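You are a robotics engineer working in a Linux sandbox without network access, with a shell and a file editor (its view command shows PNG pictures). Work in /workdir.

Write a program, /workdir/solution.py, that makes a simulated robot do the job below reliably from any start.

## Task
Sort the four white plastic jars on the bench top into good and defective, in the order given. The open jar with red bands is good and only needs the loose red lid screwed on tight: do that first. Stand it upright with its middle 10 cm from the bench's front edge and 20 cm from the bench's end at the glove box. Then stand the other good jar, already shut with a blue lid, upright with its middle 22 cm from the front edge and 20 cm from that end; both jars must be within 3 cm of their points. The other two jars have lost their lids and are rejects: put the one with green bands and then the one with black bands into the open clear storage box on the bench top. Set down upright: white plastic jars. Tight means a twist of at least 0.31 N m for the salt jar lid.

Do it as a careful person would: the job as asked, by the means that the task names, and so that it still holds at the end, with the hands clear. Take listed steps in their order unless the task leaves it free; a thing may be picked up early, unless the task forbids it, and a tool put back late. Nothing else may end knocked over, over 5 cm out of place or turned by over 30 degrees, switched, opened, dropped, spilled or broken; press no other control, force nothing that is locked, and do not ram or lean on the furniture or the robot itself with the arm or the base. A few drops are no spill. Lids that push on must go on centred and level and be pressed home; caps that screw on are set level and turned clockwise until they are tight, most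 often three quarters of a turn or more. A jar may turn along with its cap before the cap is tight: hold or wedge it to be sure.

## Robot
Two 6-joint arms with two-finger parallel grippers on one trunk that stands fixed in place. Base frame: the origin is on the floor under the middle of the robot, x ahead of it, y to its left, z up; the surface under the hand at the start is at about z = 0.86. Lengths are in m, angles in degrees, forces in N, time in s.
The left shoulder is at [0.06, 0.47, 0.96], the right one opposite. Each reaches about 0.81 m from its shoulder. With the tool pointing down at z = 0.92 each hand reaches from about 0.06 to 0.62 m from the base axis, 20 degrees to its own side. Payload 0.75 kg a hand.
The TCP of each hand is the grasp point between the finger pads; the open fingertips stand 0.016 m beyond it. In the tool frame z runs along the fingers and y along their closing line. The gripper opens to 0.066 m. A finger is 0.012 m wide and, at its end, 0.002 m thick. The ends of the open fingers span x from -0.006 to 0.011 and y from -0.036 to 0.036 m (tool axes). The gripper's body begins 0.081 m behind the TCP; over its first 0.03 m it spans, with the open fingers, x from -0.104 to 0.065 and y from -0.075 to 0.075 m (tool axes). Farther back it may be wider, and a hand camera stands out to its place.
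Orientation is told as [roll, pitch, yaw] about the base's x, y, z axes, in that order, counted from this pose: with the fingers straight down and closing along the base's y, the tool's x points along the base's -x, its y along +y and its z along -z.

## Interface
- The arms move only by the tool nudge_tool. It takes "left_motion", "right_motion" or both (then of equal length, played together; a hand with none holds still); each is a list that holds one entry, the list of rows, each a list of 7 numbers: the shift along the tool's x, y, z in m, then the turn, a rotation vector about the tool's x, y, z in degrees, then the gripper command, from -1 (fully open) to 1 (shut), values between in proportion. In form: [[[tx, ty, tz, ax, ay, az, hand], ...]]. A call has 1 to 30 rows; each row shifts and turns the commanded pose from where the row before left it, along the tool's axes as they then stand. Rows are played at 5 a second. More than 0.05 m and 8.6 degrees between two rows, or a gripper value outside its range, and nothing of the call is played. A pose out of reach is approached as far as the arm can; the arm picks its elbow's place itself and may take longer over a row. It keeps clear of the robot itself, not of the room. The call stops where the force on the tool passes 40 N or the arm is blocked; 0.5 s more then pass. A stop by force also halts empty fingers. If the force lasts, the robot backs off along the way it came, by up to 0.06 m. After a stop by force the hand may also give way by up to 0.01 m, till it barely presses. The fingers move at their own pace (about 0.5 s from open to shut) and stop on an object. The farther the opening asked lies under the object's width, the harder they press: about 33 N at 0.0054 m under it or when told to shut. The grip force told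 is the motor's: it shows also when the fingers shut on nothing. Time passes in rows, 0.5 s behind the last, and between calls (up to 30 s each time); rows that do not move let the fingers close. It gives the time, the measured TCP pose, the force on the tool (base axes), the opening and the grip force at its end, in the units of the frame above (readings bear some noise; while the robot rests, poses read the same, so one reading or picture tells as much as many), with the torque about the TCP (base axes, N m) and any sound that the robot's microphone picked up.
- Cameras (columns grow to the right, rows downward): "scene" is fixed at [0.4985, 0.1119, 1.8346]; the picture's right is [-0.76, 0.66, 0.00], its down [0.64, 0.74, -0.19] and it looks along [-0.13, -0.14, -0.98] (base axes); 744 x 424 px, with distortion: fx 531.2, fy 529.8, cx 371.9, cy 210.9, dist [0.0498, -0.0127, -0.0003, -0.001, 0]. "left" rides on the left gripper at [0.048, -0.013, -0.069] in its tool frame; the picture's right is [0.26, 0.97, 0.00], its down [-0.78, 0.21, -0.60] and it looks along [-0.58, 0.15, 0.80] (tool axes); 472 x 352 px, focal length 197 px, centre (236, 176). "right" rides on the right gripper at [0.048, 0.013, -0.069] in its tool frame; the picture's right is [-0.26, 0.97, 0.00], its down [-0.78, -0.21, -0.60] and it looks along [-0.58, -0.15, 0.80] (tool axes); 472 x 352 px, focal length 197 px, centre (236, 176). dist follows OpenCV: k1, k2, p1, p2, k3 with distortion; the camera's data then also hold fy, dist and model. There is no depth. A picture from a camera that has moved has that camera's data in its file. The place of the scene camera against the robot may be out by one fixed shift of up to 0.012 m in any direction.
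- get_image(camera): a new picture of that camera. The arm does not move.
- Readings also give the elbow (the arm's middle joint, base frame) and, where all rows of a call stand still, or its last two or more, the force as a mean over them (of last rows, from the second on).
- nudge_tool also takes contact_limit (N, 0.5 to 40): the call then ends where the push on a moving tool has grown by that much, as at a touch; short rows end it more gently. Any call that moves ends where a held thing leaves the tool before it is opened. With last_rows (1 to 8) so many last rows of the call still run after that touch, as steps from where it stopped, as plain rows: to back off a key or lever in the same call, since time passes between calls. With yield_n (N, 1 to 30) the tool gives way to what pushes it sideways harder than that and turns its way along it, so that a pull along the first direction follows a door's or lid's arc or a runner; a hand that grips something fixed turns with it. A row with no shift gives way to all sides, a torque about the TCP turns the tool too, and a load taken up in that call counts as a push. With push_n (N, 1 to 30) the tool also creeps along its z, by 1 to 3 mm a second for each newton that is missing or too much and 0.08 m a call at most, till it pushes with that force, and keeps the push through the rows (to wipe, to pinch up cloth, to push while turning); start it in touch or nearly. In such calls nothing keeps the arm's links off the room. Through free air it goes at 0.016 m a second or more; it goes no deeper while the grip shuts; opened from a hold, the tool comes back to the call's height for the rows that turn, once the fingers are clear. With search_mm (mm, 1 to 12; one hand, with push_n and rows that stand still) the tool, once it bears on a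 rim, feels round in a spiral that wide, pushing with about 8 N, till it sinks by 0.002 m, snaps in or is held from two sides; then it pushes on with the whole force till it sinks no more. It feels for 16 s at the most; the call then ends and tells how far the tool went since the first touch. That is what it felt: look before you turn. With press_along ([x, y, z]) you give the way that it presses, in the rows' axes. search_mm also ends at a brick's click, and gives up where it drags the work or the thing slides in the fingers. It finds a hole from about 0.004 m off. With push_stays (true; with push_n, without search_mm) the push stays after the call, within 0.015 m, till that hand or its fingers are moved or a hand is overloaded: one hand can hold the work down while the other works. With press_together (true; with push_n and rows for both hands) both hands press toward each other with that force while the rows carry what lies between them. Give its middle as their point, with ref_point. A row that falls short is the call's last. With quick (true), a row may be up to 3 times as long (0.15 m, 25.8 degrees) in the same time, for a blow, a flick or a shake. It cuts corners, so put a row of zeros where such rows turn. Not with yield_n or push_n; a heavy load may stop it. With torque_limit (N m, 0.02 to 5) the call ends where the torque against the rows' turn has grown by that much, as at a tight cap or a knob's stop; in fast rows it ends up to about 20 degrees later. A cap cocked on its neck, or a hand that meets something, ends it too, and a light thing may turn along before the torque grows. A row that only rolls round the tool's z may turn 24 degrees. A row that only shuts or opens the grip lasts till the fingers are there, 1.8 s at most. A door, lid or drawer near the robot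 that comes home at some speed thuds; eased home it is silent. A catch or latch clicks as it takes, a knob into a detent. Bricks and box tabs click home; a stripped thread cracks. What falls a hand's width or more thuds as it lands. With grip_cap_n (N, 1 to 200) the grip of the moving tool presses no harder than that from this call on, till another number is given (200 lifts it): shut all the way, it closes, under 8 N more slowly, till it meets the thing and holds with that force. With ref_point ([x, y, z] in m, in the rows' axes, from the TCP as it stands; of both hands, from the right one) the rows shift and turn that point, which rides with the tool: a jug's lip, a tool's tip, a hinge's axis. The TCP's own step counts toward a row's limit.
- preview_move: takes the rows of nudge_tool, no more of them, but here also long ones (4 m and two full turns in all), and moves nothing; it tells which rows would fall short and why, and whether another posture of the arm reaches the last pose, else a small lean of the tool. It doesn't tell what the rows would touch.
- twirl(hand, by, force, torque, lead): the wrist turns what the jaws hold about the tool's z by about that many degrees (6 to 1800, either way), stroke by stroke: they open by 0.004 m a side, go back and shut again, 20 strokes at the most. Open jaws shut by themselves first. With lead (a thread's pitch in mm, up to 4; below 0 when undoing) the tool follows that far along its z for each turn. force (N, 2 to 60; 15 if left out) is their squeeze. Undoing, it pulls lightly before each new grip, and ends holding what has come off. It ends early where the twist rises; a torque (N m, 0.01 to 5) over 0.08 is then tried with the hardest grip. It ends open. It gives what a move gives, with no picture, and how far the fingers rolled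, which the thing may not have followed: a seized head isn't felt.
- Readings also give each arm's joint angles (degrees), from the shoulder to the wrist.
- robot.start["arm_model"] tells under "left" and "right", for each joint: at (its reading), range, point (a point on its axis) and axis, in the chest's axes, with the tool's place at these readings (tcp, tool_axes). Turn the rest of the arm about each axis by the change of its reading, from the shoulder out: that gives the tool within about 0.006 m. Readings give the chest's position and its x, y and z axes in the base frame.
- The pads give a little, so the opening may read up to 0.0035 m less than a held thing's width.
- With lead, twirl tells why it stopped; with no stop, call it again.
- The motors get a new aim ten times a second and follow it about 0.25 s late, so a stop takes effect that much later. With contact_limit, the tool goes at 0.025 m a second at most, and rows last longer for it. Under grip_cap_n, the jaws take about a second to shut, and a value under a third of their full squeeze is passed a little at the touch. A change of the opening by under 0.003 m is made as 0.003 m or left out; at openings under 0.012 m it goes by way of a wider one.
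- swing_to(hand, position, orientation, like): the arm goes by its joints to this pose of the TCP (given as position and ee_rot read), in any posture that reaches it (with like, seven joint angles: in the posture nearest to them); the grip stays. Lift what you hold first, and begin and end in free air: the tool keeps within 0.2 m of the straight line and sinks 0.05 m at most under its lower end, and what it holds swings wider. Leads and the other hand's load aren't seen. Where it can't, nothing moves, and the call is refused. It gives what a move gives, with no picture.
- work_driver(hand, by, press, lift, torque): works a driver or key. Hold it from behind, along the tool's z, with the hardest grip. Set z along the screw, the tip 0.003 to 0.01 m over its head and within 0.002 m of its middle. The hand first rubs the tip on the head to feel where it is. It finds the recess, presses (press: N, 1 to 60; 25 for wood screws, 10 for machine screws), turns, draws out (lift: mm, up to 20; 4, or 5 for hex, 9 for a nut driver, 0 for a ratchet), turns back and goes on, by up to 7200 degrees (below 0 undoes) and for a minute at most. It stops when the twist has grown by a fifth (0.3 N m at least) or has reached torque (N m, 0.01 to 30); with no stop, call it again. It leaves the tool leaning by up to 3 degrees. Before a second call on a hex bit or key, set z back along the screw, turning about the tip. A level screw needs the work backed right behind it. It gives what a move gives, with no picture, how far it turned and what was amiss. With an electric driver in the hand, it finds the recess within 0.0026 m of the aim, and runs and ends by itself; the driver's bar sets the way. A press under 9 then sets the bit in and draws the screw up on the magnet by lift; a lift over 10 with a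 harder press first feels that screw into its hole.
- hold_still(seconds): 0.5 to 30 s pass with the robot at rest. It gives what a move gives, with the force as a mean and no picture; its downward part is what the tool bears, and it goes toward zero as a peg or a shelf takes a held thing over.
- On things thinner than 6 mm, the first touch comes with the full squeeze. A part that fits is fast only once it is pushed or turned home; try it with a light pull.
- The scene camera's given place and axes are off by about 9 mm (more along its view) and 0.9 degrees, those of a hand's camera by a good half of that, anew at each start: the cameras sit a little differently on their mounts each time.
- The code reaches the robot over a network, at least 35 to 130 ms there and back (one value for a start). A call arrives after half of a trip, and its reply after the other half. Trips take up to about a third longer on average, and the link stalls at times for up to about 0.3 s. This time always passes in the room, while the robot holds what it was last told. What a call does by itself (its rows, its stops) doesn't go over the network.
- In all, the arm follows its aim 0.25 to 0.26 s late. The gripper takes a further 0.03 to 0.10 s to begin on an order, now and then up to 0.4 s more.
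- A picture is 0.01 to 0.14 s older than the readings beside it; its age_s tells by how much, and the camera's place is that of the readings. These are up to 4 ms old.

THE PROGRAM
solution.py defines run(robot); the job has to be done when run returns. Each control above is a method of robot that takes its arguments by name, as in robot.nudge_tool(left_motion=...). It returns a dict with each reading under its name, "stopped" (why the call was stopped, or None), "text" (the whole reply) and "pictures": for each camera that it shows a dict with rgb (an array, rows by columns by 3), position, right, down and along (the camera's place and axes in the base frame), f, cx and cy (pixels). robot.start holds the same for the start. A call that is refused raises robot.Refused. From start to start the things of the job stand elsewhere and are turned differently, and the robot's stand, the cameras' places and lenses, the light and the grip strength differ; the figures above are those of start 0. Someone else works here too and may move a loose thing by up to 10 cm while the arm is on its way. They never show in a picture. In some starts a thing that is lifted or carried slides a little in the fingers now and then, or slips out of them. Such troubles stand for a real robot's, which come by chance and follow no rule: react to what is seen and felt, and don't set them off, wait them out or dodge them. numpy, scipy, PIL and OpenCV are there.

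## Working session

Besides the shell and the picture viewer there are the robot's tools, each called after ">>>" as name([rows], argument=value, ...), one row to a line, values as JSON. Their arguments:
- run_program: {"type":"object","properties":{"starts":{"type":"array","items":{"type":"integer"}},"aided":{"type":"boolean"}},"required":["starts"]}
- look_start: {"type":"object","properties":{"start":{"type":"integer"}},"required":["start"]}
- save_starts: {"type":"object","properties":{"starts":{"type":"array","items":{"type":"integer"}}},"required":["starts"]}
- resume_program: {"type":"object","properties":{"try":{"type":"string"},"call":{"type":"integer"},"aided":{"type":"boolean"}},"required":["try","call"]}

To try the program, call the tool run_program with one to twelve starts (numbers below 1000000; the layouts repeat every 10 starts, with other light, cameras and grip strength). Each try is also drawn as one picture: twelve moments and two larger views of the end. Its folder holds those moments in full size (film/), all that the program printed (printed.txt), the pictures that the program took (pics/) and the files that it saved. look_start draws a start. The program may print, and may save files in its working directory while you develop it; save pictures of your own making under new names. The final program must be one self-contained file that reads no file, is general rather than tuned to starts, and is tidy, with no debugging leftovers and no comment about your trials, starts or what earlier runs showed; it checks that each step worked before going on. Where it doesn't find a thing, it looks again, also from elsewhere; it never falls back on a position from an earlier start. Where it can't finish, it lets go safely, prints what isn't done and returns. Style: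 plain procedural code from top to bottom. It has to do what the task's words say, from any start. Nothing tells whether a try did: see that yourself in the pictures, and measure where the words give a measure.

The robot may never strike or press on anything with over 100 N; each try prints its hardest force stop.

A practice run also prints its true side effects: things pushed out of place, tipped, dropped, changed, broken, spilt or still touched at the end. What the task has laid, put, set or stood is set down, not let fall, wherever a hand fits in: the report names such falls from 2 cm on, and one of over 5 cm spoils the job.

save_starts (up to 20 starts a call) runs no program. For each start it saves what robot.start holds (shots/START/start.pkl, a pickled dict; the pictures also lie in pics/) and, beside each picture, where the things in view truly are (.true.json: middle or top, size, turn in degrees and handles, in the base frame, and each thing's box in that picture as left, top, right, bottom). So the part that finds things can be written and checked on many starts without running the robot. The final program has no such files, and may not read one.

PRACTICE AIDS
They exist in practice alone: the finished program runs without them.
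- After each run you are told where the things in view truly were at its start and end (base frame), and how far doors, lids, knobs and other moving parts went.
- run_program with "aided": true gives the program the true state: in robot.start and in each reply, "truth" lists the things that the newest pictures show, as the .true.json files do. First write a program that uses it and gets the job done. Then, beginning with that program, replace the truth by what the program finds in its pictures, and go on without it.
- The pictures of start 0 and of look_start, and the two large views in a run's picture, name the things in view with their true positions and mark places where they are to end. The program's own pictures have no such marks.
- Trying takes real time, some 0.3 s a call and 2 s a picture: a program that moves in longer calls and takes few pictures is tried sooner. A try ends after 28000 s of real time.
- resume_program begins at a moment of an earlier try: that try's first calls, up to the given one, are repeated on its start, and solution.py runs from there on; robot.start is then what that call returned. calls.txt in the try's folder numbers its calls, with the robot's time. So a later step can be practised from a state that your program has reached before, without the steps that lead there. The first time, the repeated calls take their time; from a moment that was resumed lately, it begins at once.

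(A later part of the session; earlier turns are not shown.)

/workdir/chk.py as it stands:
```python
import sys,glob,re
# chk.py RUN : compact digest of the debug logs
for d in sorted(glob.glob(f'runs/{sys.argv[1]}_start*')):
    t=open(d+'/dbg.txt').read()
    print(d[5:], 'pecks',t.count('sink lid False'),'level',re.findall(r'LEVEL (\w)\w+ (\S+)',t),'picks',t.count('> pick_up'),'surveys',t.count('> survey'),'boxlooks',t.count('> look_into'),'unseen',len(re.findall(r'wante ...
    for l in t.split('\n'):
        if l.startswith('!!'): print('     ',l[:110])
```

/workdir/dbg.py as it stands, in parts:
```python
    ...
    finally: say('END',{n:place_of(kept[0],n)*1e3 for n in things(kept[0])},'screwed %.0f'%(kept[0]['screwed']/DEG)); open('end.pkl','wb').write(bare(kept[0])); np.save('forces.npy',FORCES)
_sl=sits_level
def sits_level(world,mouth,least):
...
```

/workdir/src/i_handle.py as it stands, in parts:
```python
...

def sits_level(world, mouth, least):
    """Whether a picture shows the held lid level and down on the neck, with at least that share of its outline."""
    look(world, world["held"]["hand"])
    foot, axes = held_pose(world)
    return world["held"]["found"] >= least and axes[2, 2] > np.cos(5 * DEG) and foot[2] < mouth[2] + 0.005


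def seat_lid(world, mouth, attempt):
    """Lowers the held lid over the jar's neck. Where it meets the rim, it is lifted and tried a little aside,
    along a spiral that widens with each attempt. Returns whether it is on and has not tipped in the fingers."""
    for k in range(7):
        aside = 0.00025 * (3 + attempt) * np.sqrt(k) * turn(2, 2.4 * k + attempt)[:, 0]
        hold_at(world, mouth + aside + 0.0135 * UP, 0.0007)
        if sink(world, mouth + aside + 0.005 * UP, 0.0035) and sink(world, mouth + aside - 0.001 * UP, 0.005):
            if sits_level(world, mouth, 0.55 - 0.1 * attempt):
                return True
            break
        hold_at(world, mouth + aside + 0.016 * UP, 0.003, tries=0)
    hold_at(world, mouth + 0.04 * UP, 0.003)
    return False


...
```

```bash
cd /workdir; python3 chk.py 033 | cut -c1-170; echo; grep -n -B14 -A3 "!! pick_up Lost('black')\|!! put_down Lost('black')" runs/033_start501/dbg.txt | cut -c1-220 | head -30; echo; grep -n "STOP" runs/033_start505/dbg.txt | cut -c1-260
```

```text
033_start500 pecks 6 level [('T', '0.96')] picks 6 surveys 1 boxlooks 0 unseen 0 ['screwed 260'] Tz ['0.57'] snd []
033_start501 pecks 5 level [('T', '0.73')] picks 7 surveys 11 boxlooks 0 unseen 0 ['screwed 260'] Tz ['0.56'] snd []
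      !! put_down Lost('salt') 251.0s stopped in row 7 (left hand): the held thing left the tool; the comman l [ 320
      !! pick_up Lost('green') 393.4s stopped in row 1 (right hand): the held thing left the tool; the comma r [507.
      !! put_down Lost('black') 500.8s stopped in row 7 (right hand): the held thing left the tool; the comma r [ 42
033_start502 pecks 16 level [('T', '0.90')] picks 7 surveys 1 boxlooks 0 unseen 0 ['screwed 261'] Tz ['0.56'] snd []
033_start503 pecks 0 level [('T', '0.77')] picks 5 surveys 1 boxlooks 0 unseen 0 ['screwed 261'] Tz ['0.58'] snd []
033_start504 pecks 0 level [('T', '0.92')] picks 5 surveys 2 boxlooks 0 unseen 0 ['screwed 259'] Tz ['0.58'] snd []
033_start505 pecks 1 level [('F', '0.80')] picks 5 surveys 4 boxlooks 0 unseen 1 ['screwed 259'] Tz ['0.60'] snd []
      !! put_down Lost('salt') 109.9s  l [ 400.5  101.8  993.5] q3 66 q6 -61 F [ 3.8 -5.8 -0.2] T [ 13.0   9.0   4.0
      !! put_down Trouble('the left hand was stopped: stopped in row 6 (left hand): the force on the tool pa 122.2s 
      !! put_down Trouble('the left hand was stopped: stopped in row 6 (left hand): the force on the tool pa 126.9s 
      !! put_down Trouble('the left hand was stopped: stopped in row 6 (left hand): the force on the tool pa 131.7s 
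      !! put_down Trouble('the left hand was stopped: stopped in row 6 (left hand): the force on the tool pa 136.3s 
      !! put_down Trouble('the left hand was stopped: stopped in row 6 (left hand): the force on the tool pa 141.1s 
      !! put_down Trouble('the left hand was stopped: stopped in row 6 (left hand): the force on the tool pa 145.6s 
033_start506 pecks 7 level [('T', '0.93')] picks 9 surveys 3 boxlooks 0 unseen 0 ['screwed 260'] Tz ['0.56'] snd []
      !! pick_up Lost('salt') 378.6s stopped in row 1 (left hand): the held thing left the tool; the comman l [ 445.
      !! put_down Lost('salt') 435.9s stopped in row 1 (left hand): the held thing left the tool; the comman l [ 483
033_start507 pecks 3 level [('T', '0.66')] picks 6 surveys 1 boxlooks 0 unseen 0 ['screwed 262'] Tz ['0.58'] snd []
033_start508 pecks 0 level [('T', '0.69')] picks 7 surveys 1 boxlooks 0 unseen 0 ['screwed 259'] Tz ['0.57'] snd []
      !! pick_up Trouble('the jar with green bands has been moved') 345.5s  r [  260.6    45.7  1022.7] q3 67 q6 51 
033_start509 pecks 1 level [('T', '0.72')] picks 5 surveys 1 boxlooks 0 unseen 0 ['screwed 264'] Tz ['0.57'] snd []

256-  v092 484.1s right  {'blue': 0.95, 'black': 0.78}
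257-   wanted black True [351.0 -91.0 860.0] change [ 0.1  0.1  0.0] [-0.0  0.0] TRUE [355.0 -83.0 906.0] yaw -105 tilt 0.0
258-  settle right [ 0.6  0.4  0.8] -> [ 0.6  0.4  0.8] 0.0s [ 0.1 -0.2  0.2 -0.3 -0.4 -0.1]
259-  v093 487.6s right  {'blue': 0.93, 'black': 0.76}
260-   wanted black True [351.0 -90.9 860.0] change [-0.0  0.1  0.0] [-0.0  0.0] TRUE [355.0 -83.0 906.0] yaw -105 tilt 0.0
261-  settle right [-0.1  0.6  1.8] -> [-0.3 -0.5 -1.5] 1.0s [ 0.0  0.2 -0.0 -0.1  0.2 -0.1]
262-  settle right [-0.2 -0.9 -3.6] -> [-0.2 -0.9 -3.6] 0.0s [-0.0  0.4  0.1 -0.1  0.1 -0.0]
263-> put_down 495.6s ['box']
264-   faded 0.00 of 42
265-  v094 496.8s scene  {'salt': 1.0, 'blue': 0.98, 'box': 0.64}
266-  v095 496.8s right held {'black': 0.9}
267-   held black 0.90 [-1.4 -0.4 -4.9 -0.0  0.2  0.0] open 44.4 mid [351.8 -91.9 926.3] tilt 0.8 TRUE [355.0 -84.0 926.0] yaw -105 tilt 1.0
268-  v096 496.8s right  {'blue': 0.81}
269-STOP 500.8s stopped in row 7 (right hand): the held thing left the tool; the comma r [ 421.3 -148.8  972.7] q3 69 q6 -16 F [ 7.6  7.0  4.1] T [-28.0  22.0   1.0] o 20.6 g 0
270:!! put_down Lost('black') 500.8s stopped in row 7 (right hand): the held thing left the tool; the comma r [ 421.3 -148.8  972.7] q3 69 q6 -16 F [ 7.6  7.0  4.1] T [-28.0  22.0   1.0] o 20.6 g 0
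271-> free_hands 500.8s []
272-> back_off 500.8s ['right']
273-> survey 508.6s []

65:STOP 122.2s stopped in row 6 (left hand): the force on the tool passed its limit a l [ 322.2  128.6  947.3] q3 97 q6 -71 F [-0.3 -0.4  0.0] T [-30.0   3.0  -4.0] o 49.2 g 21
75:STOP 126.9s stopped in row 6 (left hand): the force on the tool passed its limit a l [ 320.8  124.6  948.6] q3 97 q6 -76 F [-3.0  4.8 -2.6] T [-29.0 -27.0 -14.0] o 48.3 g 21
85:STOP 131.7s stopped in row 6 (left hand): the force on the tool passed its limit a l [ 318.2  118.0  947.9] q3 96 q6 -77 F [-1.6  1.2 -0.1] T [-28.0 -18.0 -12.0] o 48.9 g 22
94:STOP 136.3s stopped in row 6 (left hand): the force on the tool passed its limit a l [ 313.7  114.0  948.9] q3 95 q6 -77 F [-3.7  8.2 -3.5] T [-31.0 -22.0  -7.0] o 48.3 g 21
104:STOP 141.1s stopped in row 6 (left hand): the force on the tool passed its limit a l [ 311.1  106.7  948.7] q3 94 q6 -77 F [-1.3  1.7 -2.1] T [-35.0 -23.0 -10.0] o 48.6 g 21
113:STOP 145.6s stopped in row 6 (left hand): the force on the tool passed its limit a l [ 306.5  103.8  948.6] q3 93 q6 -79 F [-1.4  4.8 -2.4] T [-33.0 -14.0 -10.0] o 48.3 g 20
115:STOP 146.8s stopped in row 1 (left hand): the force on the tool changed by as much l [ 306.8  104.0  948.8] q3 93 q6 -78 F [-0.7 -0.3  1.1] T [  3.0 -12.0  -3.0] o 48.0 g 20
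```

```bash
cd /workdir; sed -n 36,70p runs/033_start505/dbg.txt | cut -c1-200; sed -n 114,130p runs/033_start505/dbg.txt | cut -c1-200; grep -n "pick_up" runs/033_start501/dbg.txt | cut -c1-100
```

```text
   LEVEL False 0.80 tilt 6.7 dz 1.8
  settle left [-1.1 -0.1 -2.2] -> [-1.1 -0.1 -2.2] 0.0s [-0.1 -0.0  0.5  0.1 -0.3  0.1]
   faded 0.00 of 138
  v009 104.3s scene  {'blue': 0.91, 'green': 0.86, 'black': 0.66, 'box': 0.98}
   held lid 0.78 [-7.7 -0.9 -4.1  0.5 -4.7  0.0] open 48.6 mid [ 392.3  100.8  990.4] tilt 0.4 TRUE [ 397.0   97.0  989.0] yaw -92 tilt 6.0
  v010 104.3s left  {'salt': 0.3, 'blue': 0.9, 'green': 1.0}
   search salt old 0.18 new 0.29 [ 393.6  100.4] [ 510.0  161.0] 
  settle left [-0.4 -0.7 -1.9] -> [-0.4 -0.7 -1.9] 0.0s [-0.2  0.2  0.0  0.4 -0.0 -0.3]
   faded 0.00 of 138
  v011 109.9s scene  {'blue': 0.91, 'green': 0.86, 'black': 0.66, 'box': 0.99}
   held lid 0.78 [-7.7 -0.9 -4.0  0.5 -4.6  0.0] open 48.6 mid [ 392.8   99.6  984.6] tilt 0.3 TRUE [ 398.0   96.0  983.0] yaw -92 tilt 6.0
  v012 109.9s left  {'salt': 0.32, 'blue': 0.88, 'green': 1.0}
   search salt old 0.06 new 0.27 [ 393.6  100.4] [ 510.0  160.5] 
   wanted salt False [ 393.6  100.4  860.0] change [ 0.0  0.0 -0.0] [ 0.0  0.0] TRUE [ 394.0   95.0  938.0] yaw 138 tilt 5.0
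!! put_down Lost('salt') 109.9s  l [ 400.5  101.8  993.5] q3 66 q6 -61 F [ 3.8 -5.8 -0.2] T [ 13.0   9.0   4.0] o 48.6 g 22
> free_hands 109.9s []
> put_down 109.9s [array([ 308.9,  130.7,  860.0])]
   faded 0.00 of 138
  v013 109.9s scene  {'blue': 0.96, 'green': 0.86, 'black': 0.66, 'box': 0.99}
   held lid 0.78 [-7.7 -0.9 -4.0  0.5 -4.5  0.0] open 48.6 mid [ 392.8   99.6  984.6] tilt 0.3 TRUE [ 398.0   96.0  983.0] yaw -92 tilt 6.0
  v014 109.9s left  {'salt': 0.35, 'blue': 0.85, 'green': 1.0}
   search salt old 0.18 new 0.30 [ 393.6  100.4] [ 485.5  145.0] 
  settle left [ 2.8  0.2  1.8] -> [ 2.8  0.2  1.8] 0.0s [ 0.1 -0.1 -0.1  0.6 -0.2  0.1]
   faded 0.00 of 138
  v015 118.8s scene  {'salt': 0.0, 'blue': 0.96, 'green': 0.82, 'black': 0.66, 'box': 0.99}
   search salt old 0.00 new 0.23 [ 393.6  100.4] [ 315.5  126.5] 
   held lid 0.77 [-7.7 -0.9 -4.0  0.5 -4.5  0.0] open 48.6 mid [ 311.2  131.3  954.3] tilt 0.4 TRUE [ 317.0  128.0  953.0] yaw -92 tilt 5.0
  v016 118.8s left  {'salt': 0.0}
   search salt old 0.01 new 0.29 [ 393.6  100.4] [ 308.5  130.5] 
STOP 122.2s stopped in row 6 (left hand): the force on the tool passed its limit a l [ 322.2  128.6  947.3] q3 97 q6 -71 F [-0.3 -0.4  0.0] T [-30.0   3.0  -4.0] o 49.2 g 21
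!! put_down Trouble('the left hand was stopped: stopped in row 6 (left hand): the force on the tool pa 122.2s stopped in row 6 (left hand): the force on the tool passed its limit a l [ 322.2  128.6  9
> put_down 122.2s [array([ 309.6,   50.7,  860.0])]
   faded 0.00 of 138
  v017 123.5s scene  {'salt': 0.0, 'blue': 0.96, 'green': 0.82, 'black': 0.66, 'box': 0.99}
   search salt old 0.00 new 0.20 [ 393.6  100.4] [ 320.0  120.5] 
!! put_down Trouble('the left hand was stopped: stopped in row 6 (left hand): the force on the tool pa 145.6s stopped in row 6 (left hand): the force on the tool passed its limit a l [ 306.5  103.8  9
STOP 146.8s stopped in row 1 (left hand): the force on the tool changed by as much l [ 306.8  104.0  948.8] q3 93 q6 -78 F [-0.7 -0.3  1.1] T [  3.0 -12.0  -3.0] o 48.0 g 20
> back_off 146.8s ['left']
> survey 151.6s []
  v031 152.7s scene  {'blue': 0.98, 'green': 0.82, 'black': 0.65, 'lid': 0.52, 'box': 0.99}
  v032 157.1s left  {'blue': 0.96, 'green': 0.91, 'lid': 0.05, 'box': 1.0}
  v033 160.2s left  {'green': 0.94, 'black': 0.84, 'lid': 0.11, 'box': 1.0}
  v034 163.1s left  {'blue': 0.97, 'green': 0.97, 'black': 0.88, 'lid': 0.05, 'box': 1.0}
  v035 167.7s left  {'blue': 1.0}
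  v036 173.3s right  {'blue': 0.93, 'green': 0.97, 'black': 0.98, 'box': 1.0}
  v037 176.3s right  {'green': 1.0, 'black': 1.0, 'lid': 0.0}
  v038 180.8s right  {'blue': 1.0, 'green': 0.98, 'black': 0.93, 'lid': 0.13, 'box': 1.0}
  v039 185.4s right  {'blue': 0.98, 'black': 0.93, 'lid': 0.04, 'box': 1.0}
   locate salt 0.32 [ 301.5   74.0]
   locate lid 0.84 [ 608.5  309.5]
  v040 187.2s right  {}
  v041 187.2s right  {}
24:> pick_up 46.0s ('lid', 'left', 0, 1, -80)
114:> pick_up 227.4s ('salt', 'left', 0, 1, -40)
142:> pick_up 296.1s ('salt', 'left', 0, 1, -40)
170:> pick_up 331.5s ('blue', 'left', 30, 1, -40)
198:> pick_up 375.2s ('green', 'right', 30, 1, 40)
207:!! pick_up Lost('green') 393.4s stopped in row 1 (right hand): the held thing left the tool; the
221:> pick_up 436.6s ('green', 'right', 30, 1, 40)
255:> pick_up 479.2s ('black', 'right', 0, 1, 60)
```

```bash
cd /workdir; sed -n 14,36p runs/033_start505/dbg.txt | cut -c1-200; grep -h -B1 "LEVEL" runs/033_start50*/dbg.txt | grep -v "^--" | cut -c1-170; python3 -c "
import cv2,numpy as np
f=lambda n:cv2.imread('runs/033_start505/v%03d.jpg'%n)[::-1,::-1][130:,150:560]
cv2.imwrite('tmp/a.png',np.hstack([f(7),f(8),f(10)]))"
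```

```text
  v003 71.8s scene  {'salt': 0.82, 'blue': 0.98, 'green': 0.86, 'black': 0.66, 'box': 0.98}
  v004 71.8s left held {'lid': 1.0}
   held lid 1.00 [-3.2 -0.0 -3.5 -0.2  1.1 -0.0] open 48.9 mid [ 347.0   13.4  893.7] tilt 1.2 TRUE [ 349.0    8.0  893.0] yaw -90 tilt 0.0
  v005 71.8s left  {'salt': 0.65, 'blue': 0.94, 'black': 1.0}
  settle left [ 0.4 -1.3  0.4] -> [ 0.4 -1.3  0.4] 0.0s [-0.0  0.5 -1.0 -0.2  0.7  0.0]
   faded 0.00 of 138
  v006 78.7s scene  {'blue': 0.96, 'green': 0.82, 'black': 0.66, 'box': 0.97}
   held lid 1.00 [-3.2 -0.0 -3.5 -0.2  1.1 -0.0] open 48.9 mid [ 394.0   98.9  993.8] tilt 0.2 TRUE [ 396.0   93.0  993.0] yaw -90 tilt 1.0
  v007 78.7s left  {'salt': 1.0, 'blue': 0.83, 'green': 0.96}
   wanted salt True [ 393.6  100.4  860.0] change [-0.2 -0.1  0.0] [ 0.0 -0.0] TRUE [ 395.0   95.0  906.0] yaw 139 tilt 0.0
> seat_lid 78.7s [array([ 393.6,  100.4,  943.0]), 0]
  settle left [ 0.3 -1.0  0.4] -> [ 0.0 -0.0  1.3] 5.8s [ 0.0 -0.2  0.0 -0.1 -0.1  0.3]
  settle left [-0.2 -0.1  3.5] -> [-0.2 -0.1  3.5] 0.0s [-0.0 -0.5  0.3 -0.0 -0.3  0.2]
   sink lid False [-0.0 -0.2 11.5] -> [-1.0  0.4  3.6] to [ 393.6  100.4  948.0]
  settle left [-0.9 -0.5  4.3] -> [-0.9 -0.5  4.3] 0.0s [-0.0 -0.8  0.5 -0.2 -0.7  0.4]
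  settle left [-0.1 -0.7  7.0] -> [ 0.4  0.6 -0.9] 3.9s [-0.0  0.1  0.1  0.2 -0.0 -0.2]
  settle left [ 0.2  0.2 -0.7] -> [ 0.2  0.2 -0.7] 0.0s [-0.1  0.2 -0.1  0.3  0.2 -0.2]
   sink lid True [ 0.5  0.5  8.0] -> [ 0.4  0.1 -1.1] to [ 393.1  100.9  948.0]
  settle left [ 1.8  0.4  3.8] -> [ 1.8  0.4  3.8] 0.0s [-0.1 -0.0 -0.5  0.7  0.5  0.2]
   sink lid True [ 0.4  0.1  4.9] -> [ 2.3  0.4  3.2] to [ 393.1  100.9  942.0]
  v008 100.6s left held {'lid': 0.8}
   held lid 0.80 [-7.6 -0.9 -4.1  0.6 -4.9  0.0] open 48.6 mid [ 391.5   99.8  952.7] tilt 6.7 TRUE [ 397.0   96.0  952.0] yaw -92 tilt 1.0
   LEVEL False 0.80 tilt 6.7 dz 1.8
   held lid 0.96 [-1.4  0.2 -6.3 -0.5  3.8  0.0] open 49.4 mid [ 410.0  111.0  955.3] tilt 3.7 TRUE [ 400.0  110.0  955.0] yaw -86 tilt 4.0
   LEVEL True 0.96 tilt 3.7 dz 4.3
   held lid 0.73 [-3.0 -0.0 -6.0  0.6 -0.3  0.0] open 49.6 mid [ 314.1   83.5  952.2] tilt 0.2 TRUE [ 316.0   91.0  952.0] yaw -90 tilt 0.0
   LEVEL True 0.73 tilt 0.2 dz 1.2
   held lid 0.90 [ 1.4 -0.5 -6.4  0.3  8.1 -0.0] open 49.0 mid [ 343.4   58.5  950.9] tilt 0.3 TRUE [ 337.0   64.0  952.0] yaw -31 tilt 0.0
   LEVEL True 0.90 tilt 0.3 dz -0.1
   held lid 0.77 [-2.5 -0.1 -3.5 -0.0  0.3 -0.0] open 49.8 mid [ 389.5  129.1  952.1] tilt 0.1 TRUE [ 385.0  124.0  952.0] yaw -90 tilt 0.0
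   LEVEL True 0.77 tilt 0.1 dz 1.1
   held lid 0.92 [-1.2  0.0 -5.5  0.1  0.3  0.0] open 48.8 mid [ 357.8   47.1  954.6] tilt 0.8 TRUE [ 347.0   51.0  955.0] yaw -80 tilt 1.0
   LEVEL True 0.92 tilt 0.8 dz 3.6
   held lid 0.80 [-7.6 -0.9 -4.1  0.6 -4.9  0.0] open 48.6 mid [ 391.5   99.8  952.7] tilt 6.7 TRUE [ 397.0   96.0  952.0] yaw -92 tilt 1.0
   LEVEL False 0.80 tilt 6.7 dz 1.8
   held lid 0.93 [-2.7 -0.1 -3.6  0.1  0.8 -0.0] open 49.1 mid [ 443.1  124.5  951.7] tilt 0.2 TRUE [ 437.0  127.0  952.0] yaw -82 tilt 1.0
   LEVEL True 0.93 tilt 0.2 dz 0.7
   held lid 0.66 [-3.4 -0.3 -4.8  0.4  0.4 -0.0] open 49.0 mid [ 429.8  187.5  952.4] tilt 0.4 TRUE [ 432.0  191.0  951.0] yaw -90 tilt 0.0
   LEVEL True 0.66 tilt 0.4 dz 1.4
   held lid 0.69 [-3.4 -0.1 -5.6  0.2 -0.2  0.0] open 48.8 mid [ 418.0  195.4  952.0] tilt 0.3 TRUE [ 419.0  195.0  952.0] yaw -90 tilt 0.0
   LEVEL True 0.69 tilt 0.3 dz 1.0
   held lid 0.72 [-1.7  0.0 -3.3  0.1 -1.0 -0.0] open 49.6 mid [ 333.1  125.2  952.2] tilt 0.2 TRUE [ 343.0  127.0  952.0] yaw -90 tilt 0.0
   LEVEL True 0.72 tilt 0.2 dz 1.2
```

View /workdir/tmp/a.png

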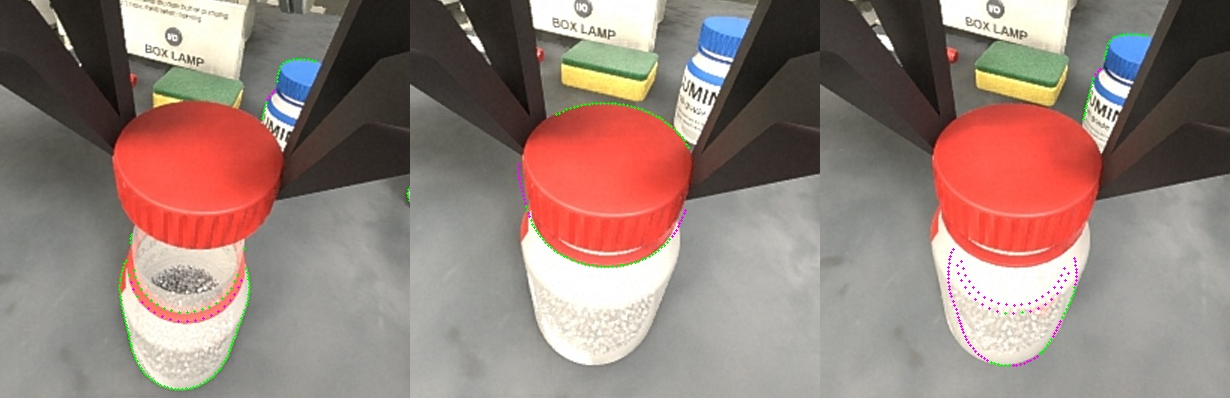

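```bash
cd /workdir; python3 - <<'EOF'
def sub(f,a,b):
    t=open(f).read(); assert t.count(a)==1,(f,a,t.count(a)); open(f,'w').write(t.replace(a,b))
t=open('src/i_handle.py').read(); a=t.index('def sits_level'); b=t.index('def seat_lid'); open('src/i_handle.py','w').write(t[:a]+t[b:])
sub('src/i_handle.py','''            if sits_level(world, mouth, 0.55 - 0.1 * attempt):
                return True
            break
''','''            return True
''')
sub('src/i_handle.py',' and has not tipped in the fingers','')
t=open('dbg.py').read(); open('dbg.py','w').write(t[:t.index('_sl=sits_level')])
EOF
cp tmp/src_v019/g_survey.py src/g_survey.py; diff -r tmp/src_v019 src | grep -c '^[<>]'
grep -h "held green\|held black" runs/033_start50*/dbg.txt | awk '{for(i=1;i<=NF;i++) if($i=="open") printf "%s ",$(i+1)}'; echo; awk '$2>=494 && $2<=512' runs/033_start501/calls.txt | tr '\n' ';'
cat > solution.py <<'EOF'
def show(robot,r):
    t=[(t['centre'],t['tilt']) for t in robot.get_image(camera='scene')['truth'] if 'carbon' in t['name']]
    print(r['clock'],r['right_position'],r['right_opening'],r['right_grasp_force'],t)
def run(robot):
    show(robot,robot.start)
    for k in range(4): show(robot,robot.hold_still(seconds=0.5))
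EOF
```

```text
25
44.3 44.3 44.3 45.9 44.0 44.0 45.1 45.1 45.1 43.9 43.3 43.3 44.4 46.0 44.0 44.0 44.7 44.5 44.5 44.7 44.7 44.7 45.8 45.8 45.8 43.6 43.6 43.6 45.2 45.2 45.2 44.1 44.1 43.2 45.0 43.8 43.8 44.2 44.2 44.2 44.5 44.5 44.2 44.3 44.3 44.3 44.6 44.6 44.6 45.4 45.4 45.4 42.9 42.9 42.9 44.9 44.9 44.9 44.9 44.2 44.2 44.4 44.0 43.7 44.0 44.0 44.0 
458 494.8 s nudge_tool;459 495.6 s nudge_tool;460 495.6 s get_image;461 496.8 s hold_still;462 496.9 s get_image;463 497.0 s get_image;464 497.3 s get_image;465 500.8 s nudge_tool;466 502.6 s nudge_tool;467 504.6 s nudge_tool;468 506.0 s swing_to;469 507.3 s swing_to;470 508.6 s swing_to;471 509.7 s hold_still;472 509.8 s get_image;473 511.1 s swing_to;
```

>>> resume_program(try="033_start501", call=465, aided=true)

```text
start 501: the program ran to its end; ended at 506 s after 9 calls; force stops 0; side effects: none; picture: runs/034_start501/film.png
truly, at the start (base frame, m): salt jar middle [0.316, 0.092, 0.906], turned -176.0 degrees; front strip of the bench top [0.37, -0.5, 0.86], turned -90.0 degrees; alumina jar middle [0.515, 0.073, 0.906], turned -114.0 degrees; zirconia jar middle [0.513, -0.062, 0.906], turned -71.0 degrees; top storage box middle [0.342, -0.296, 0.911], turned 24.0 degrees; carbon black jar middle [0.355, -0.083, 0.906], turned -105.0 degrees; alumina jar lid middle [0.515, 0.073, 0.948], turned -114.0 degrees; salt jar lid middle [0.29, 0.0, 0.868], turned -90.0 degrees; airlock door clamp middle [0.643, 0.195, 1.1], turned to -0.0 degrees (shut 0.0, open 90.0); sponge middle [0.56, 0.18, 0.876]; teaspoon middle [0.54, -0.37, 0.867], turned -86.0 degrees; argon refill valve middle [0.633, 0.347, 1.025], turned to -0.0 degrees (shut 0.0, open 90.0); marker pen middle [0.55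, 0.34, 0.869], turned -82.0 degrees; balance tare button middle [0.652, -0.4, 0.917], slid to -0.0 (shut 0.0, open 0.002)
truly, at the end (base frame, m): salt jar middle [0.327, 0.345, 0.906], turned 157.0 degrees; front strip of the bench top [0.37, -0.5, 0.86], turned -90.0 degrees; alumina jar middle [0.449, 0.347, 0.906], turned -114.0 degrees; zirconia jar middle [0.337, -0.249, 0.91], turned -66.0 degrees; top storage box middle [0.342, -0.296, 0.911], turned 24.0 degrees; carbon black jar middle [0.382, -0.106, 0.906], turned -105.0 degrees; salt jar lid middle [0.327, 0.345, 0.949], turned -16.0 degrees; teaspoon middle [0.54, -0.37, 0.867], turned -86.0 degrees; alumina jar lid middle [0.449, 0.347, 0.948], turned -114.0 degrees; vial cap middle [0.77, -0.151, 0.92], turned -96.0 degrees; balance tare button middle [0.652, -0.4, 0.917], slid to -0.0 (shut 0.0, open 0.002); vial cap middle [0.77, -0.12, 0.92], turned -104.0 degrees; vial cap middle [0.77, -0.182, 0.92], turned -88.0 degrees; vial cap middle [0.77, -0.213, 0.956], turned -80.0 degrees; vial middle [0.77, -0.151, 0.893], turned -96.0 degrees; vial middle [0.77, -0.12, 0.893], turned -104.0 degrees
truly, parts that move: airlock door clamp turns from 0 (shut) to 90 (open) degrees: -0 at the start, -0 to -0 on the way, -0 at the end; argon refill valve turns from 0 (shut) to 90 (open) degrees: -0 at the start, -0 to -0 on the way, -0 at the end; balance tare button slides from 0 (shut) to 2 (open) mm: -0 at the start, -0 to -0 on the way, -0 at the end; box lamp button slides from 0 (shut) to 2 (open) mm: -0 at the start, -0 to -0 on the way, -0 at the end; vacuum valve turns from 0 (shut) to 90 (open) degrees: -0 at the start, -0 to -0 on the way, -0 at the end; vacuum pump button slides from 0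 (shut) to 2 (open) mm: -0 at the start, -0 to -0 on the way, -0 at the end; airlock door turns from 0 (shut) to 100 (open) degrees: 0 at the start, 0 to 0 on the way, 0 at the end
500.8 [0.4239, -0.136, 0.9733] 0.0206 0.0 [([0.382, -0.106, 0.906], 0)]
502.0 [0.4235, -0.136, 0.9733] 0.0 1.3 [([0.382, -0.106, 0.906], 0)]
503.1 [0.4235, -0.136, 0.9732] 0.0 1.5 [([0.382, -0.106, 0.906], 0)]
504.3 [0.4234, -0.136, 0.9731] 0.0 1.1 [([0.382, -0.106, 0.906], 0)]
505.4 [0.4231, -0.1361, 0.9729] 0.0 1.0 [([0.382, -0.106, 0.906], 0)]
```

```bash
cd /workdir; grep -n "TRUE" runs/033_start501/dbg.txt | sed -n '/^27[0-9]\|^28[0-9]\|^29/p' | head -3 | cut -c1-200; ls runs/033_start501/pics/*.png | sed 's#.*/##; s#.png##' | tail -125 | head -14 | tr '\n' ' '
```

```text
29:   wanted lid True [285.8  -7.5 860.0] change [ 0.1  0.2  0.0] [-0.0 -0.0] TRUE [ 290.0    0.0  868.0] yaw -90 tilt 0.0
326_left 336_left 340_left 347_left 357_scene 359_scene 360_scene 361_left 365_scene 367_scene 368_scene 369_left 374_left 384_left 
```

```bash
cd /workdir; cat > solution.py <<'EOF'
def show(robot,r):
    t=[(t['centre'],t['tilt']) for t in robot.get_image(camera='scene')['truth'] if 'carbon' in t['name']]
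    print(r['clock'],r['right_position'],r['right_ee_rot'],r['right_opening'],t)
def run(robot):
    show(robot,robot.start)
    show(robot,robot.hold_still(seconds=1))
EOF
python3 - <<'EOF'
import json,glob,os
fs=sorted(glob.glob('/workdir/runs/033_start501/pics/*.png'))
n=[os.path.basename(f)[:-4] for f in fs]
print(len(n),n[-75:-55])
EOF
```

```text
181 ['531_left', '536_right', '540_right', '544_right', '547_scene', '551_left', '554_left', '557_left', '560_left', '564_left', '567_left', '573_right', '576_right', '580_right', '584_right', '587_scene', '591_left', '594_left', '598_left', '602_left']
```

>>> resume_program(try="033_start501", call=470, aided=true)

```text
start 501: the program ran to its end; ended at 510 s after 3 calls; force stops 0; side effects: none; picture: runs/035_start501/film.png
truly, at the start (base frame, m): salt jar middle [0.316, 0.092, 0.906], turned -176.0 degrees; front strip of the bench top [0.37, -0.5, 0.86], turned -90.0 degrees; alumina jar middle [0.515, 0.073, 0.906], turned -114.0 degrees; zirconia jar middle [0.513, -0.062, 0.906], turned -71.0 degrees; top storage box middle [0.342, -0.296, 0.911], turned 24.0 degrees; carbon black jar middle [0.355, -0.083, 0.906], turned -105.0 degrees; alumina jar lid middle [0.515, 0.073, 0.948], turned -114.0 degrees; salt jar lid middle [0.29, 0.0, 0.868], turned -90.0 degrees; airlock door clamp middle [0.643, 0.195, 1.1], turned to -0.0 degrees (shut 0.0, open 90.0); sponge middle [0.56, 0.18, 0.876]; teaspoon middle [0.54, -0.37, 0.867], turned -86.0 degrees; argon refill valve middle [0.633, 0.347, 1.025], turned to -0.0 degrees (shut 0.0, open 90.0); marker pen middle [0.55, 0.34, 0.869], turned -82.0 degrees; balance tare button middle [0.652, -0.4, 0.917], slid to -0.0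 (shut 0.0, open 0.002)
truly, at the end (base frame, m): salt jar middle [0.327, 0.345, 0.906], turned 157.0 degrees; front strip of the bench top [0.37, -0.5, 0.86], turned -90.0 degrees; alumina jar middle [0.449, 0.347, 0.906], turned -114.0 degrees; zirconia jar middle [0.337, -0.249, 0.91], turned -66.0 degrees; top storage box middle [0.342, -0.296, 0.911], turned 24.0 degrees; carbon black jar middle [0.286, 0.078, 0.89], turned 133.0 degrees; salt jar lid middle [0.327, 0.345, 0.949], turned -16.0 degrees; alumina jar lid middle [0.449, 0.347, 0.948], turned -114.0 degrees
truly, parts that move: airlock door clamp turns from 0 (shut) to 90 (open) degrees: -0 at the start, -0 to -0 on the way, -0 at the end; argon refill valve turns from 0 (shut) to 90 (open) degrees: -0 at the start, -0 to -0 on the way, -0 at the end; balance tare button slides from 0 (shut) to 2 (open) mm: -0 at the start, -0 to -0 on the way, -0 at the end
508.6 [0.1723, -0.2303, 1.1061] [-0.1, 0.1, 65.0] 0.066 [([0.286, 0.078, 0.89], 90)]
510.3 [0.172, -0.2311, 1.1053] [-0.1, 0.1, 65.0] 0.066 [([0.286, 0.078, 0.89], 90)]
```

>>> resume_program(try="033_start501", call=467, aided=true)

```text
start 501: the program ran to its end; ended at 506 s after 3 calls; force stops 0; side effects: none; picture: runs/036_start501/film.png
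truly, at the start (base frame, m): salt jar middle [0.316, 0.092, 0.906], turned -176.0 degrees; front strip of the bench top [0.37, -0.5, 0.86], turned -90.0 degrees; alumina jar middle [0.515, 0.073, 0.906], turned -114.0 degrees; zirconia jar middle [0.513, -0.062, 0.906], turned -71.0 degrees; top storage box middle [0.342, -0.296, 0.911], turned 24.0 degrees; carbon black jar middle [0.355, -0.083, 0.906], turned -105.0 degrees; alumina jar lid middle [0.515, 0.073, 0.948], turned -114.0 degrees; salt jar lid middle [0.29, 0.0, 0.868], turned -90.0 degrees; airlock door clamp middle [0.643, 0.195, 1.1], turned to -0.0 degrees (shut 0.0, open 90.0); sponge middle [0.56, 0.18, 0.876]; teaspoon middle [0.54, -0.37, 0.867], turned -86.0 degrees; argon refill valve middle [0.633, 0.347, 1.025], turned to -0.0 degrees (shut 0.0, open 90.0); marker pen middle [0.55, 0.34, 0.869], turned -82.0 degrees; balance tare button middle [0.652, -0.4, 0.917], slid to -0.0 (shut 0.0, open 0.002)
truly, at the end (base frame, m): salt jar middle [0.327, 0.345, 0.906], turned 157.0 degrees; front strip of the bench top [0.37, -0.5, 0.86], turned -90.0 degrees; alumina jar middle [0.449, 0.347, 0.906], turned -114.0 degrees; zirconia jar middle [0.337, -0.249, 0.91], turned -66.0 degrees; top storage box middle [0.342, -0.296, 0.911], turned 24.0 degrees; carbon black jar middle [0.304, 0.048, 0.89], turned -58.0 degrees; salt jar lid middle [0.327, 0.345, 0.949], turned -16.0 degrees; sponge middle [0.56, 0.18, 0.876]; vial cap middle [0.77, -0.12, 0.92], turned -104.0 degrees; vial middle [0.77, -0.12, 0.893], turned -104.0 degrees; vial cap middle [0.77, -0.151, 0.92], turned -96.0 degrees; vial middle [0.77, -0.151, 0.893], turned -96.0 degrees; alumina jar lid middle [0.449, 0.347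, 0.948], turned -114.0 degrees; petri dish middle [0.77, 0.03, 0.867], turned -90.0 degrees; vial cap middle [0.77, -0.182, 0.92], turned -88.0 degrees; vial middle [0.77, -0.182, 0.893], turned -88.0 degrees
truly, parts that move: airlock door clamp turns from 0 (shut) to 90 (open) degrees: -0 at the start, -0 to -0 on the way, -0 at the end; argon refill valve turns from 0 (shut) to 90 (open) degrees: -0 at the start, -0 to -0 on the way, -0 at the end; balance tare button slides from 0 (shut) to 2 (open) mm: -0 at the start, -0 to -0 on the way, -0 at the end
504.6 [0.4539, -0.0499, 0.9575] [-0.1, -1.2, 58.0] 0.066 [([0.375, -0.065, 0.89], 91)]
506.3 [0.4543, -0.0494, 0.9588] [-0.2, -1.4, 58.0] 0.066 [([0.305, 0.047, 0.89], 90)]
```

>>> resume_program(try="033_start501", call=466, aided=true)

```text
start 501: the program ran to its end; ended at 504 s after 3 calls; force stops 0; side effects: none; picture: runs/037_start501/film.png
truly, at the start (base frame, m): salt jar middle [0.316, 0.092, 0.906], turned -176.0 degrees; front strip of the bench top [0.37, -0.5, 0.86], turned -90.0 degrees; alumina jar middle [0.515, 0.073, 0.906], turned -114.0 degrees; zirconia jar middle [0.513, -0.062, 0.906], turned -71.0 degrees; top storage box middle [0.342, -0.296, 0.911], turned 24.0 degrees; carbon black jar middle [0.355, -0.083, 0.906], turned -105.0 degrees; alumina jar lid middle [0.515, 0.073, 0.948], turned -114.0 degrees; salt jar lid middle [0.29, 0.0, 0.868], turned -90.0 degrees; airlock door clamp middle [0.643, 0.195, 1.1], turned to -0.0 degrees (shut 0.0, open 90.0); sponge middle [0.56, 0.18, 0.876]; teaspoon middle [0.54, -0.37, 0.867], turned -86.0 degrees; argon refill valve middle [0.633, 0.347, 1.025], turned to -0.0 degrees (shut 0.0,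 open 90.0); marker pen middle [0.55, 0.34, 0.869], turned -82.0 degrees; balance tare button middle [0.652, -0.4, 0.917], slid to -0.0 (shut 0.0, open 0.002)
truly, at the end (base frame, m): salt jar middle [0.327, 0.345, 0.906], turned 157.0 degrees; front strip of the bench top [0.37, -0.5, 0.86], turned -90.0 degrees; alumina jar middle [0.449, 0.347, 0.906], turned -114.0 degrees; zirconia jar middle [0.337, -0.249, 0.91], turned -66.0 degrees; top storage box middle [0.342, -0.296, 0.911], turned 24.0 degrees; carbon black jar middle [0.382, -0.106, 0.906], turned -105.0 degrees; salt jar lid middle [0.327, 0.345, 0.949], turned -16.0 degrees; teaspoon middle [0.54, -0.37, 0.867], turned -86.0 degrees; alumina jar lid middle [0.449, 0.347, 0.948], turned -114.0 degrees; vial cap middle [0.77, -0.151, 0.92], turned -96.0 degrees; balance tare button middle [0.652, -0.4, 0.917], slid to -0.0 (shut 0.0, open 0.002); vial cap middle [0.77, -0.12, 0.92], turned -104.0 degrees; vial cap middle [0.77, -0.182, 0.92], turned -88.0 degrees; vial cap middle [0.77, -0.213, 0.956], turned -80.0 degrees; vial middle [0.77, -0.151, 0.893], turned -96.0 degrees; vial middle [0.77, -0.12, 0.893], turned -104.0 degrees
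truly, parts that move: airlock door clamp turns from 0 (shut) to 90 (open) degrees: -0 at the start, -0 to -0 on the way, -0 at the end; argon refill valve turns from 0 (shut) to 90 (open) degrees: -0 at the start, -0 to -0 on the way, -0 at the end; balance tare button slides from 0 (shut) to 2 (open) mm: -0 at the start, -0 to -0 on the way, -0 at the end
502.6 [0.4234, -0.1362, 0.9731] [-0.8, -1.8, 58.3] 0.066 [([0.382, -0.106, 0.906], 0)]
504.3 [0.4234, -0.1361, 0.9732] [-0.8, -1.9, 58.3] 0.066 [([0.382, -0.106, 0.906], 0)]
```

```bash
cd /workdir; cat > solution.py <<'EOF'
def run(robot):
    print(robot.start['stopped']); print(robot.start['right_position'])
    for k in range(2): print(robot.nudge_tool(right_motion=[[[0,0,0,0,0,0,-1]]*3])['right_position'])
    print(robot.nudge_tool(right_motion=[[[0,0,-.01,0,0,0,-1]]*3])['right_position'])
    print(robot.nudge_tool(right_motion=[[[0,0,.01,0,0,0,-1]]*3])['right_position'])
EOF
```

```text
(no output)
```

>>> resume_program(try="033_start501", call=465)

```text
start 501: the program ran to its end; ended at 506 s after 4 calls; force stops 0; side effects: none; picture: runs/038_start501/film.png
truly, at the start (base frame, m): salt jar middle [0.316, 0.092, 0.906], turned -176.0 degrees; front strip of the bench top [0.37, -0.5, 0.86], turned -90.0 degrees; alumina jar middle [0.515, 0.073, 0.906], turned -114.0 degrees; zirconia jar middle [0.513, -0.062, 0.906], turned -71.0 degrees; top storage box middle [0.342, -0.296, 0.911], turned 24.0 degrees; carbon black jar middle [0.355, -0.083, 0.906], turned -105.0 degrees; alumina jar lid middle [0.515, 0.073, 0.948], turned -114.0 degrees; salt jar lid middle [0.29, 0.0, 0.868], turned -90.0 degrees; airlock door clamp middle [0.643, 0.195, 1.1], turned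 to -0.0 degrees (shut 0.0, open 90.0); sponge middle [0.56, 0.18, 0.876]; teaspoon middle [0.54, -0.37, 0.867], turned -86.0 degrees; argon refill valve middle [0.633, 0.347, 1.025], turned to -0.0 degrees (shut 0.0, open 90.0); marker pen middle [0.55, 0.34, 0.869], turned -82.0 degrees; balance tare button middle [0.652, -0.4, 0.917], slid to -0.0 (shut 0.0, open 0.002)
truly, at the end (base frame, m): salt jar middle [0.327, 0.345, 0.906], turned 157.0 degrees; front strip of the bench top [0.37, -0.5, 0.86], turned -90.0 degrees; alumina jar middle [0.449, 0.347, 0.906], turned -114.0 degrees; zirconia jar middle [0.337, -0.249, 0.91], turned -66.0 degrees; top storage box middle [0.342, -0.296, 0.911], turned 24.0 degrees; carbon black jar middle [0.382, -0.106, 0.906], turned -105.0 degrees; salt jar lid middle [0.327, 0.345, 0.949], turned -16.0 degrees; teaspoon middle [0.54, -0.37, 0.867], turned -86.0 degrees; alumina jar lid middle [0.449, 0.347, 0.948], turned -114.0 degrees; vial cap middle [0.77, -0.151, 0.92], turned -96.0 degrees; vial cap middle [0.77, -0.12, 0.92], turned -104.0 degrees; balance tare button middle [0.652, -0.4, 0.917], slid to -0.0 (shut 0.0, open 0.002); vial cap middle [0.77, -0.182, 0.92], turned -88.0 degrees; vial cap middle [0.77, -0.213, 0.956], turned -80.0 degrees; vial middle [0.77, -0.151, 0.893], turned -96.0 degrees; vial middle [0.77, -0.12, 0.893], turned -104.0 degrees
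truly, parts that move: airlock door clamp turns from 0 (shut) to 90 (open) degrees: -0 at the start, -0 to -0 on the way, -0 at the end; argon refill valve turns from 0 (shut) to 90 (open) degrees: -0 at the start, -0 to -0 on the way, -0 at the end; balance tare button slides from 0 (shut) to 2 (open) mm: -0 at the start, -0 to -0 on the way, -0 at the end
stopped in row 7 (right hand): the held thing left the tool; the commanded pose is now the measured one
[0.4239, -0.136, 0.9733]
[0.4235, -0.1361, 0.9734]
[0.4235, -0.136, 0.9735]
[0.4215, -0.1379, 0.9936]
[0.4237, -0.1357, 0.9749]
```

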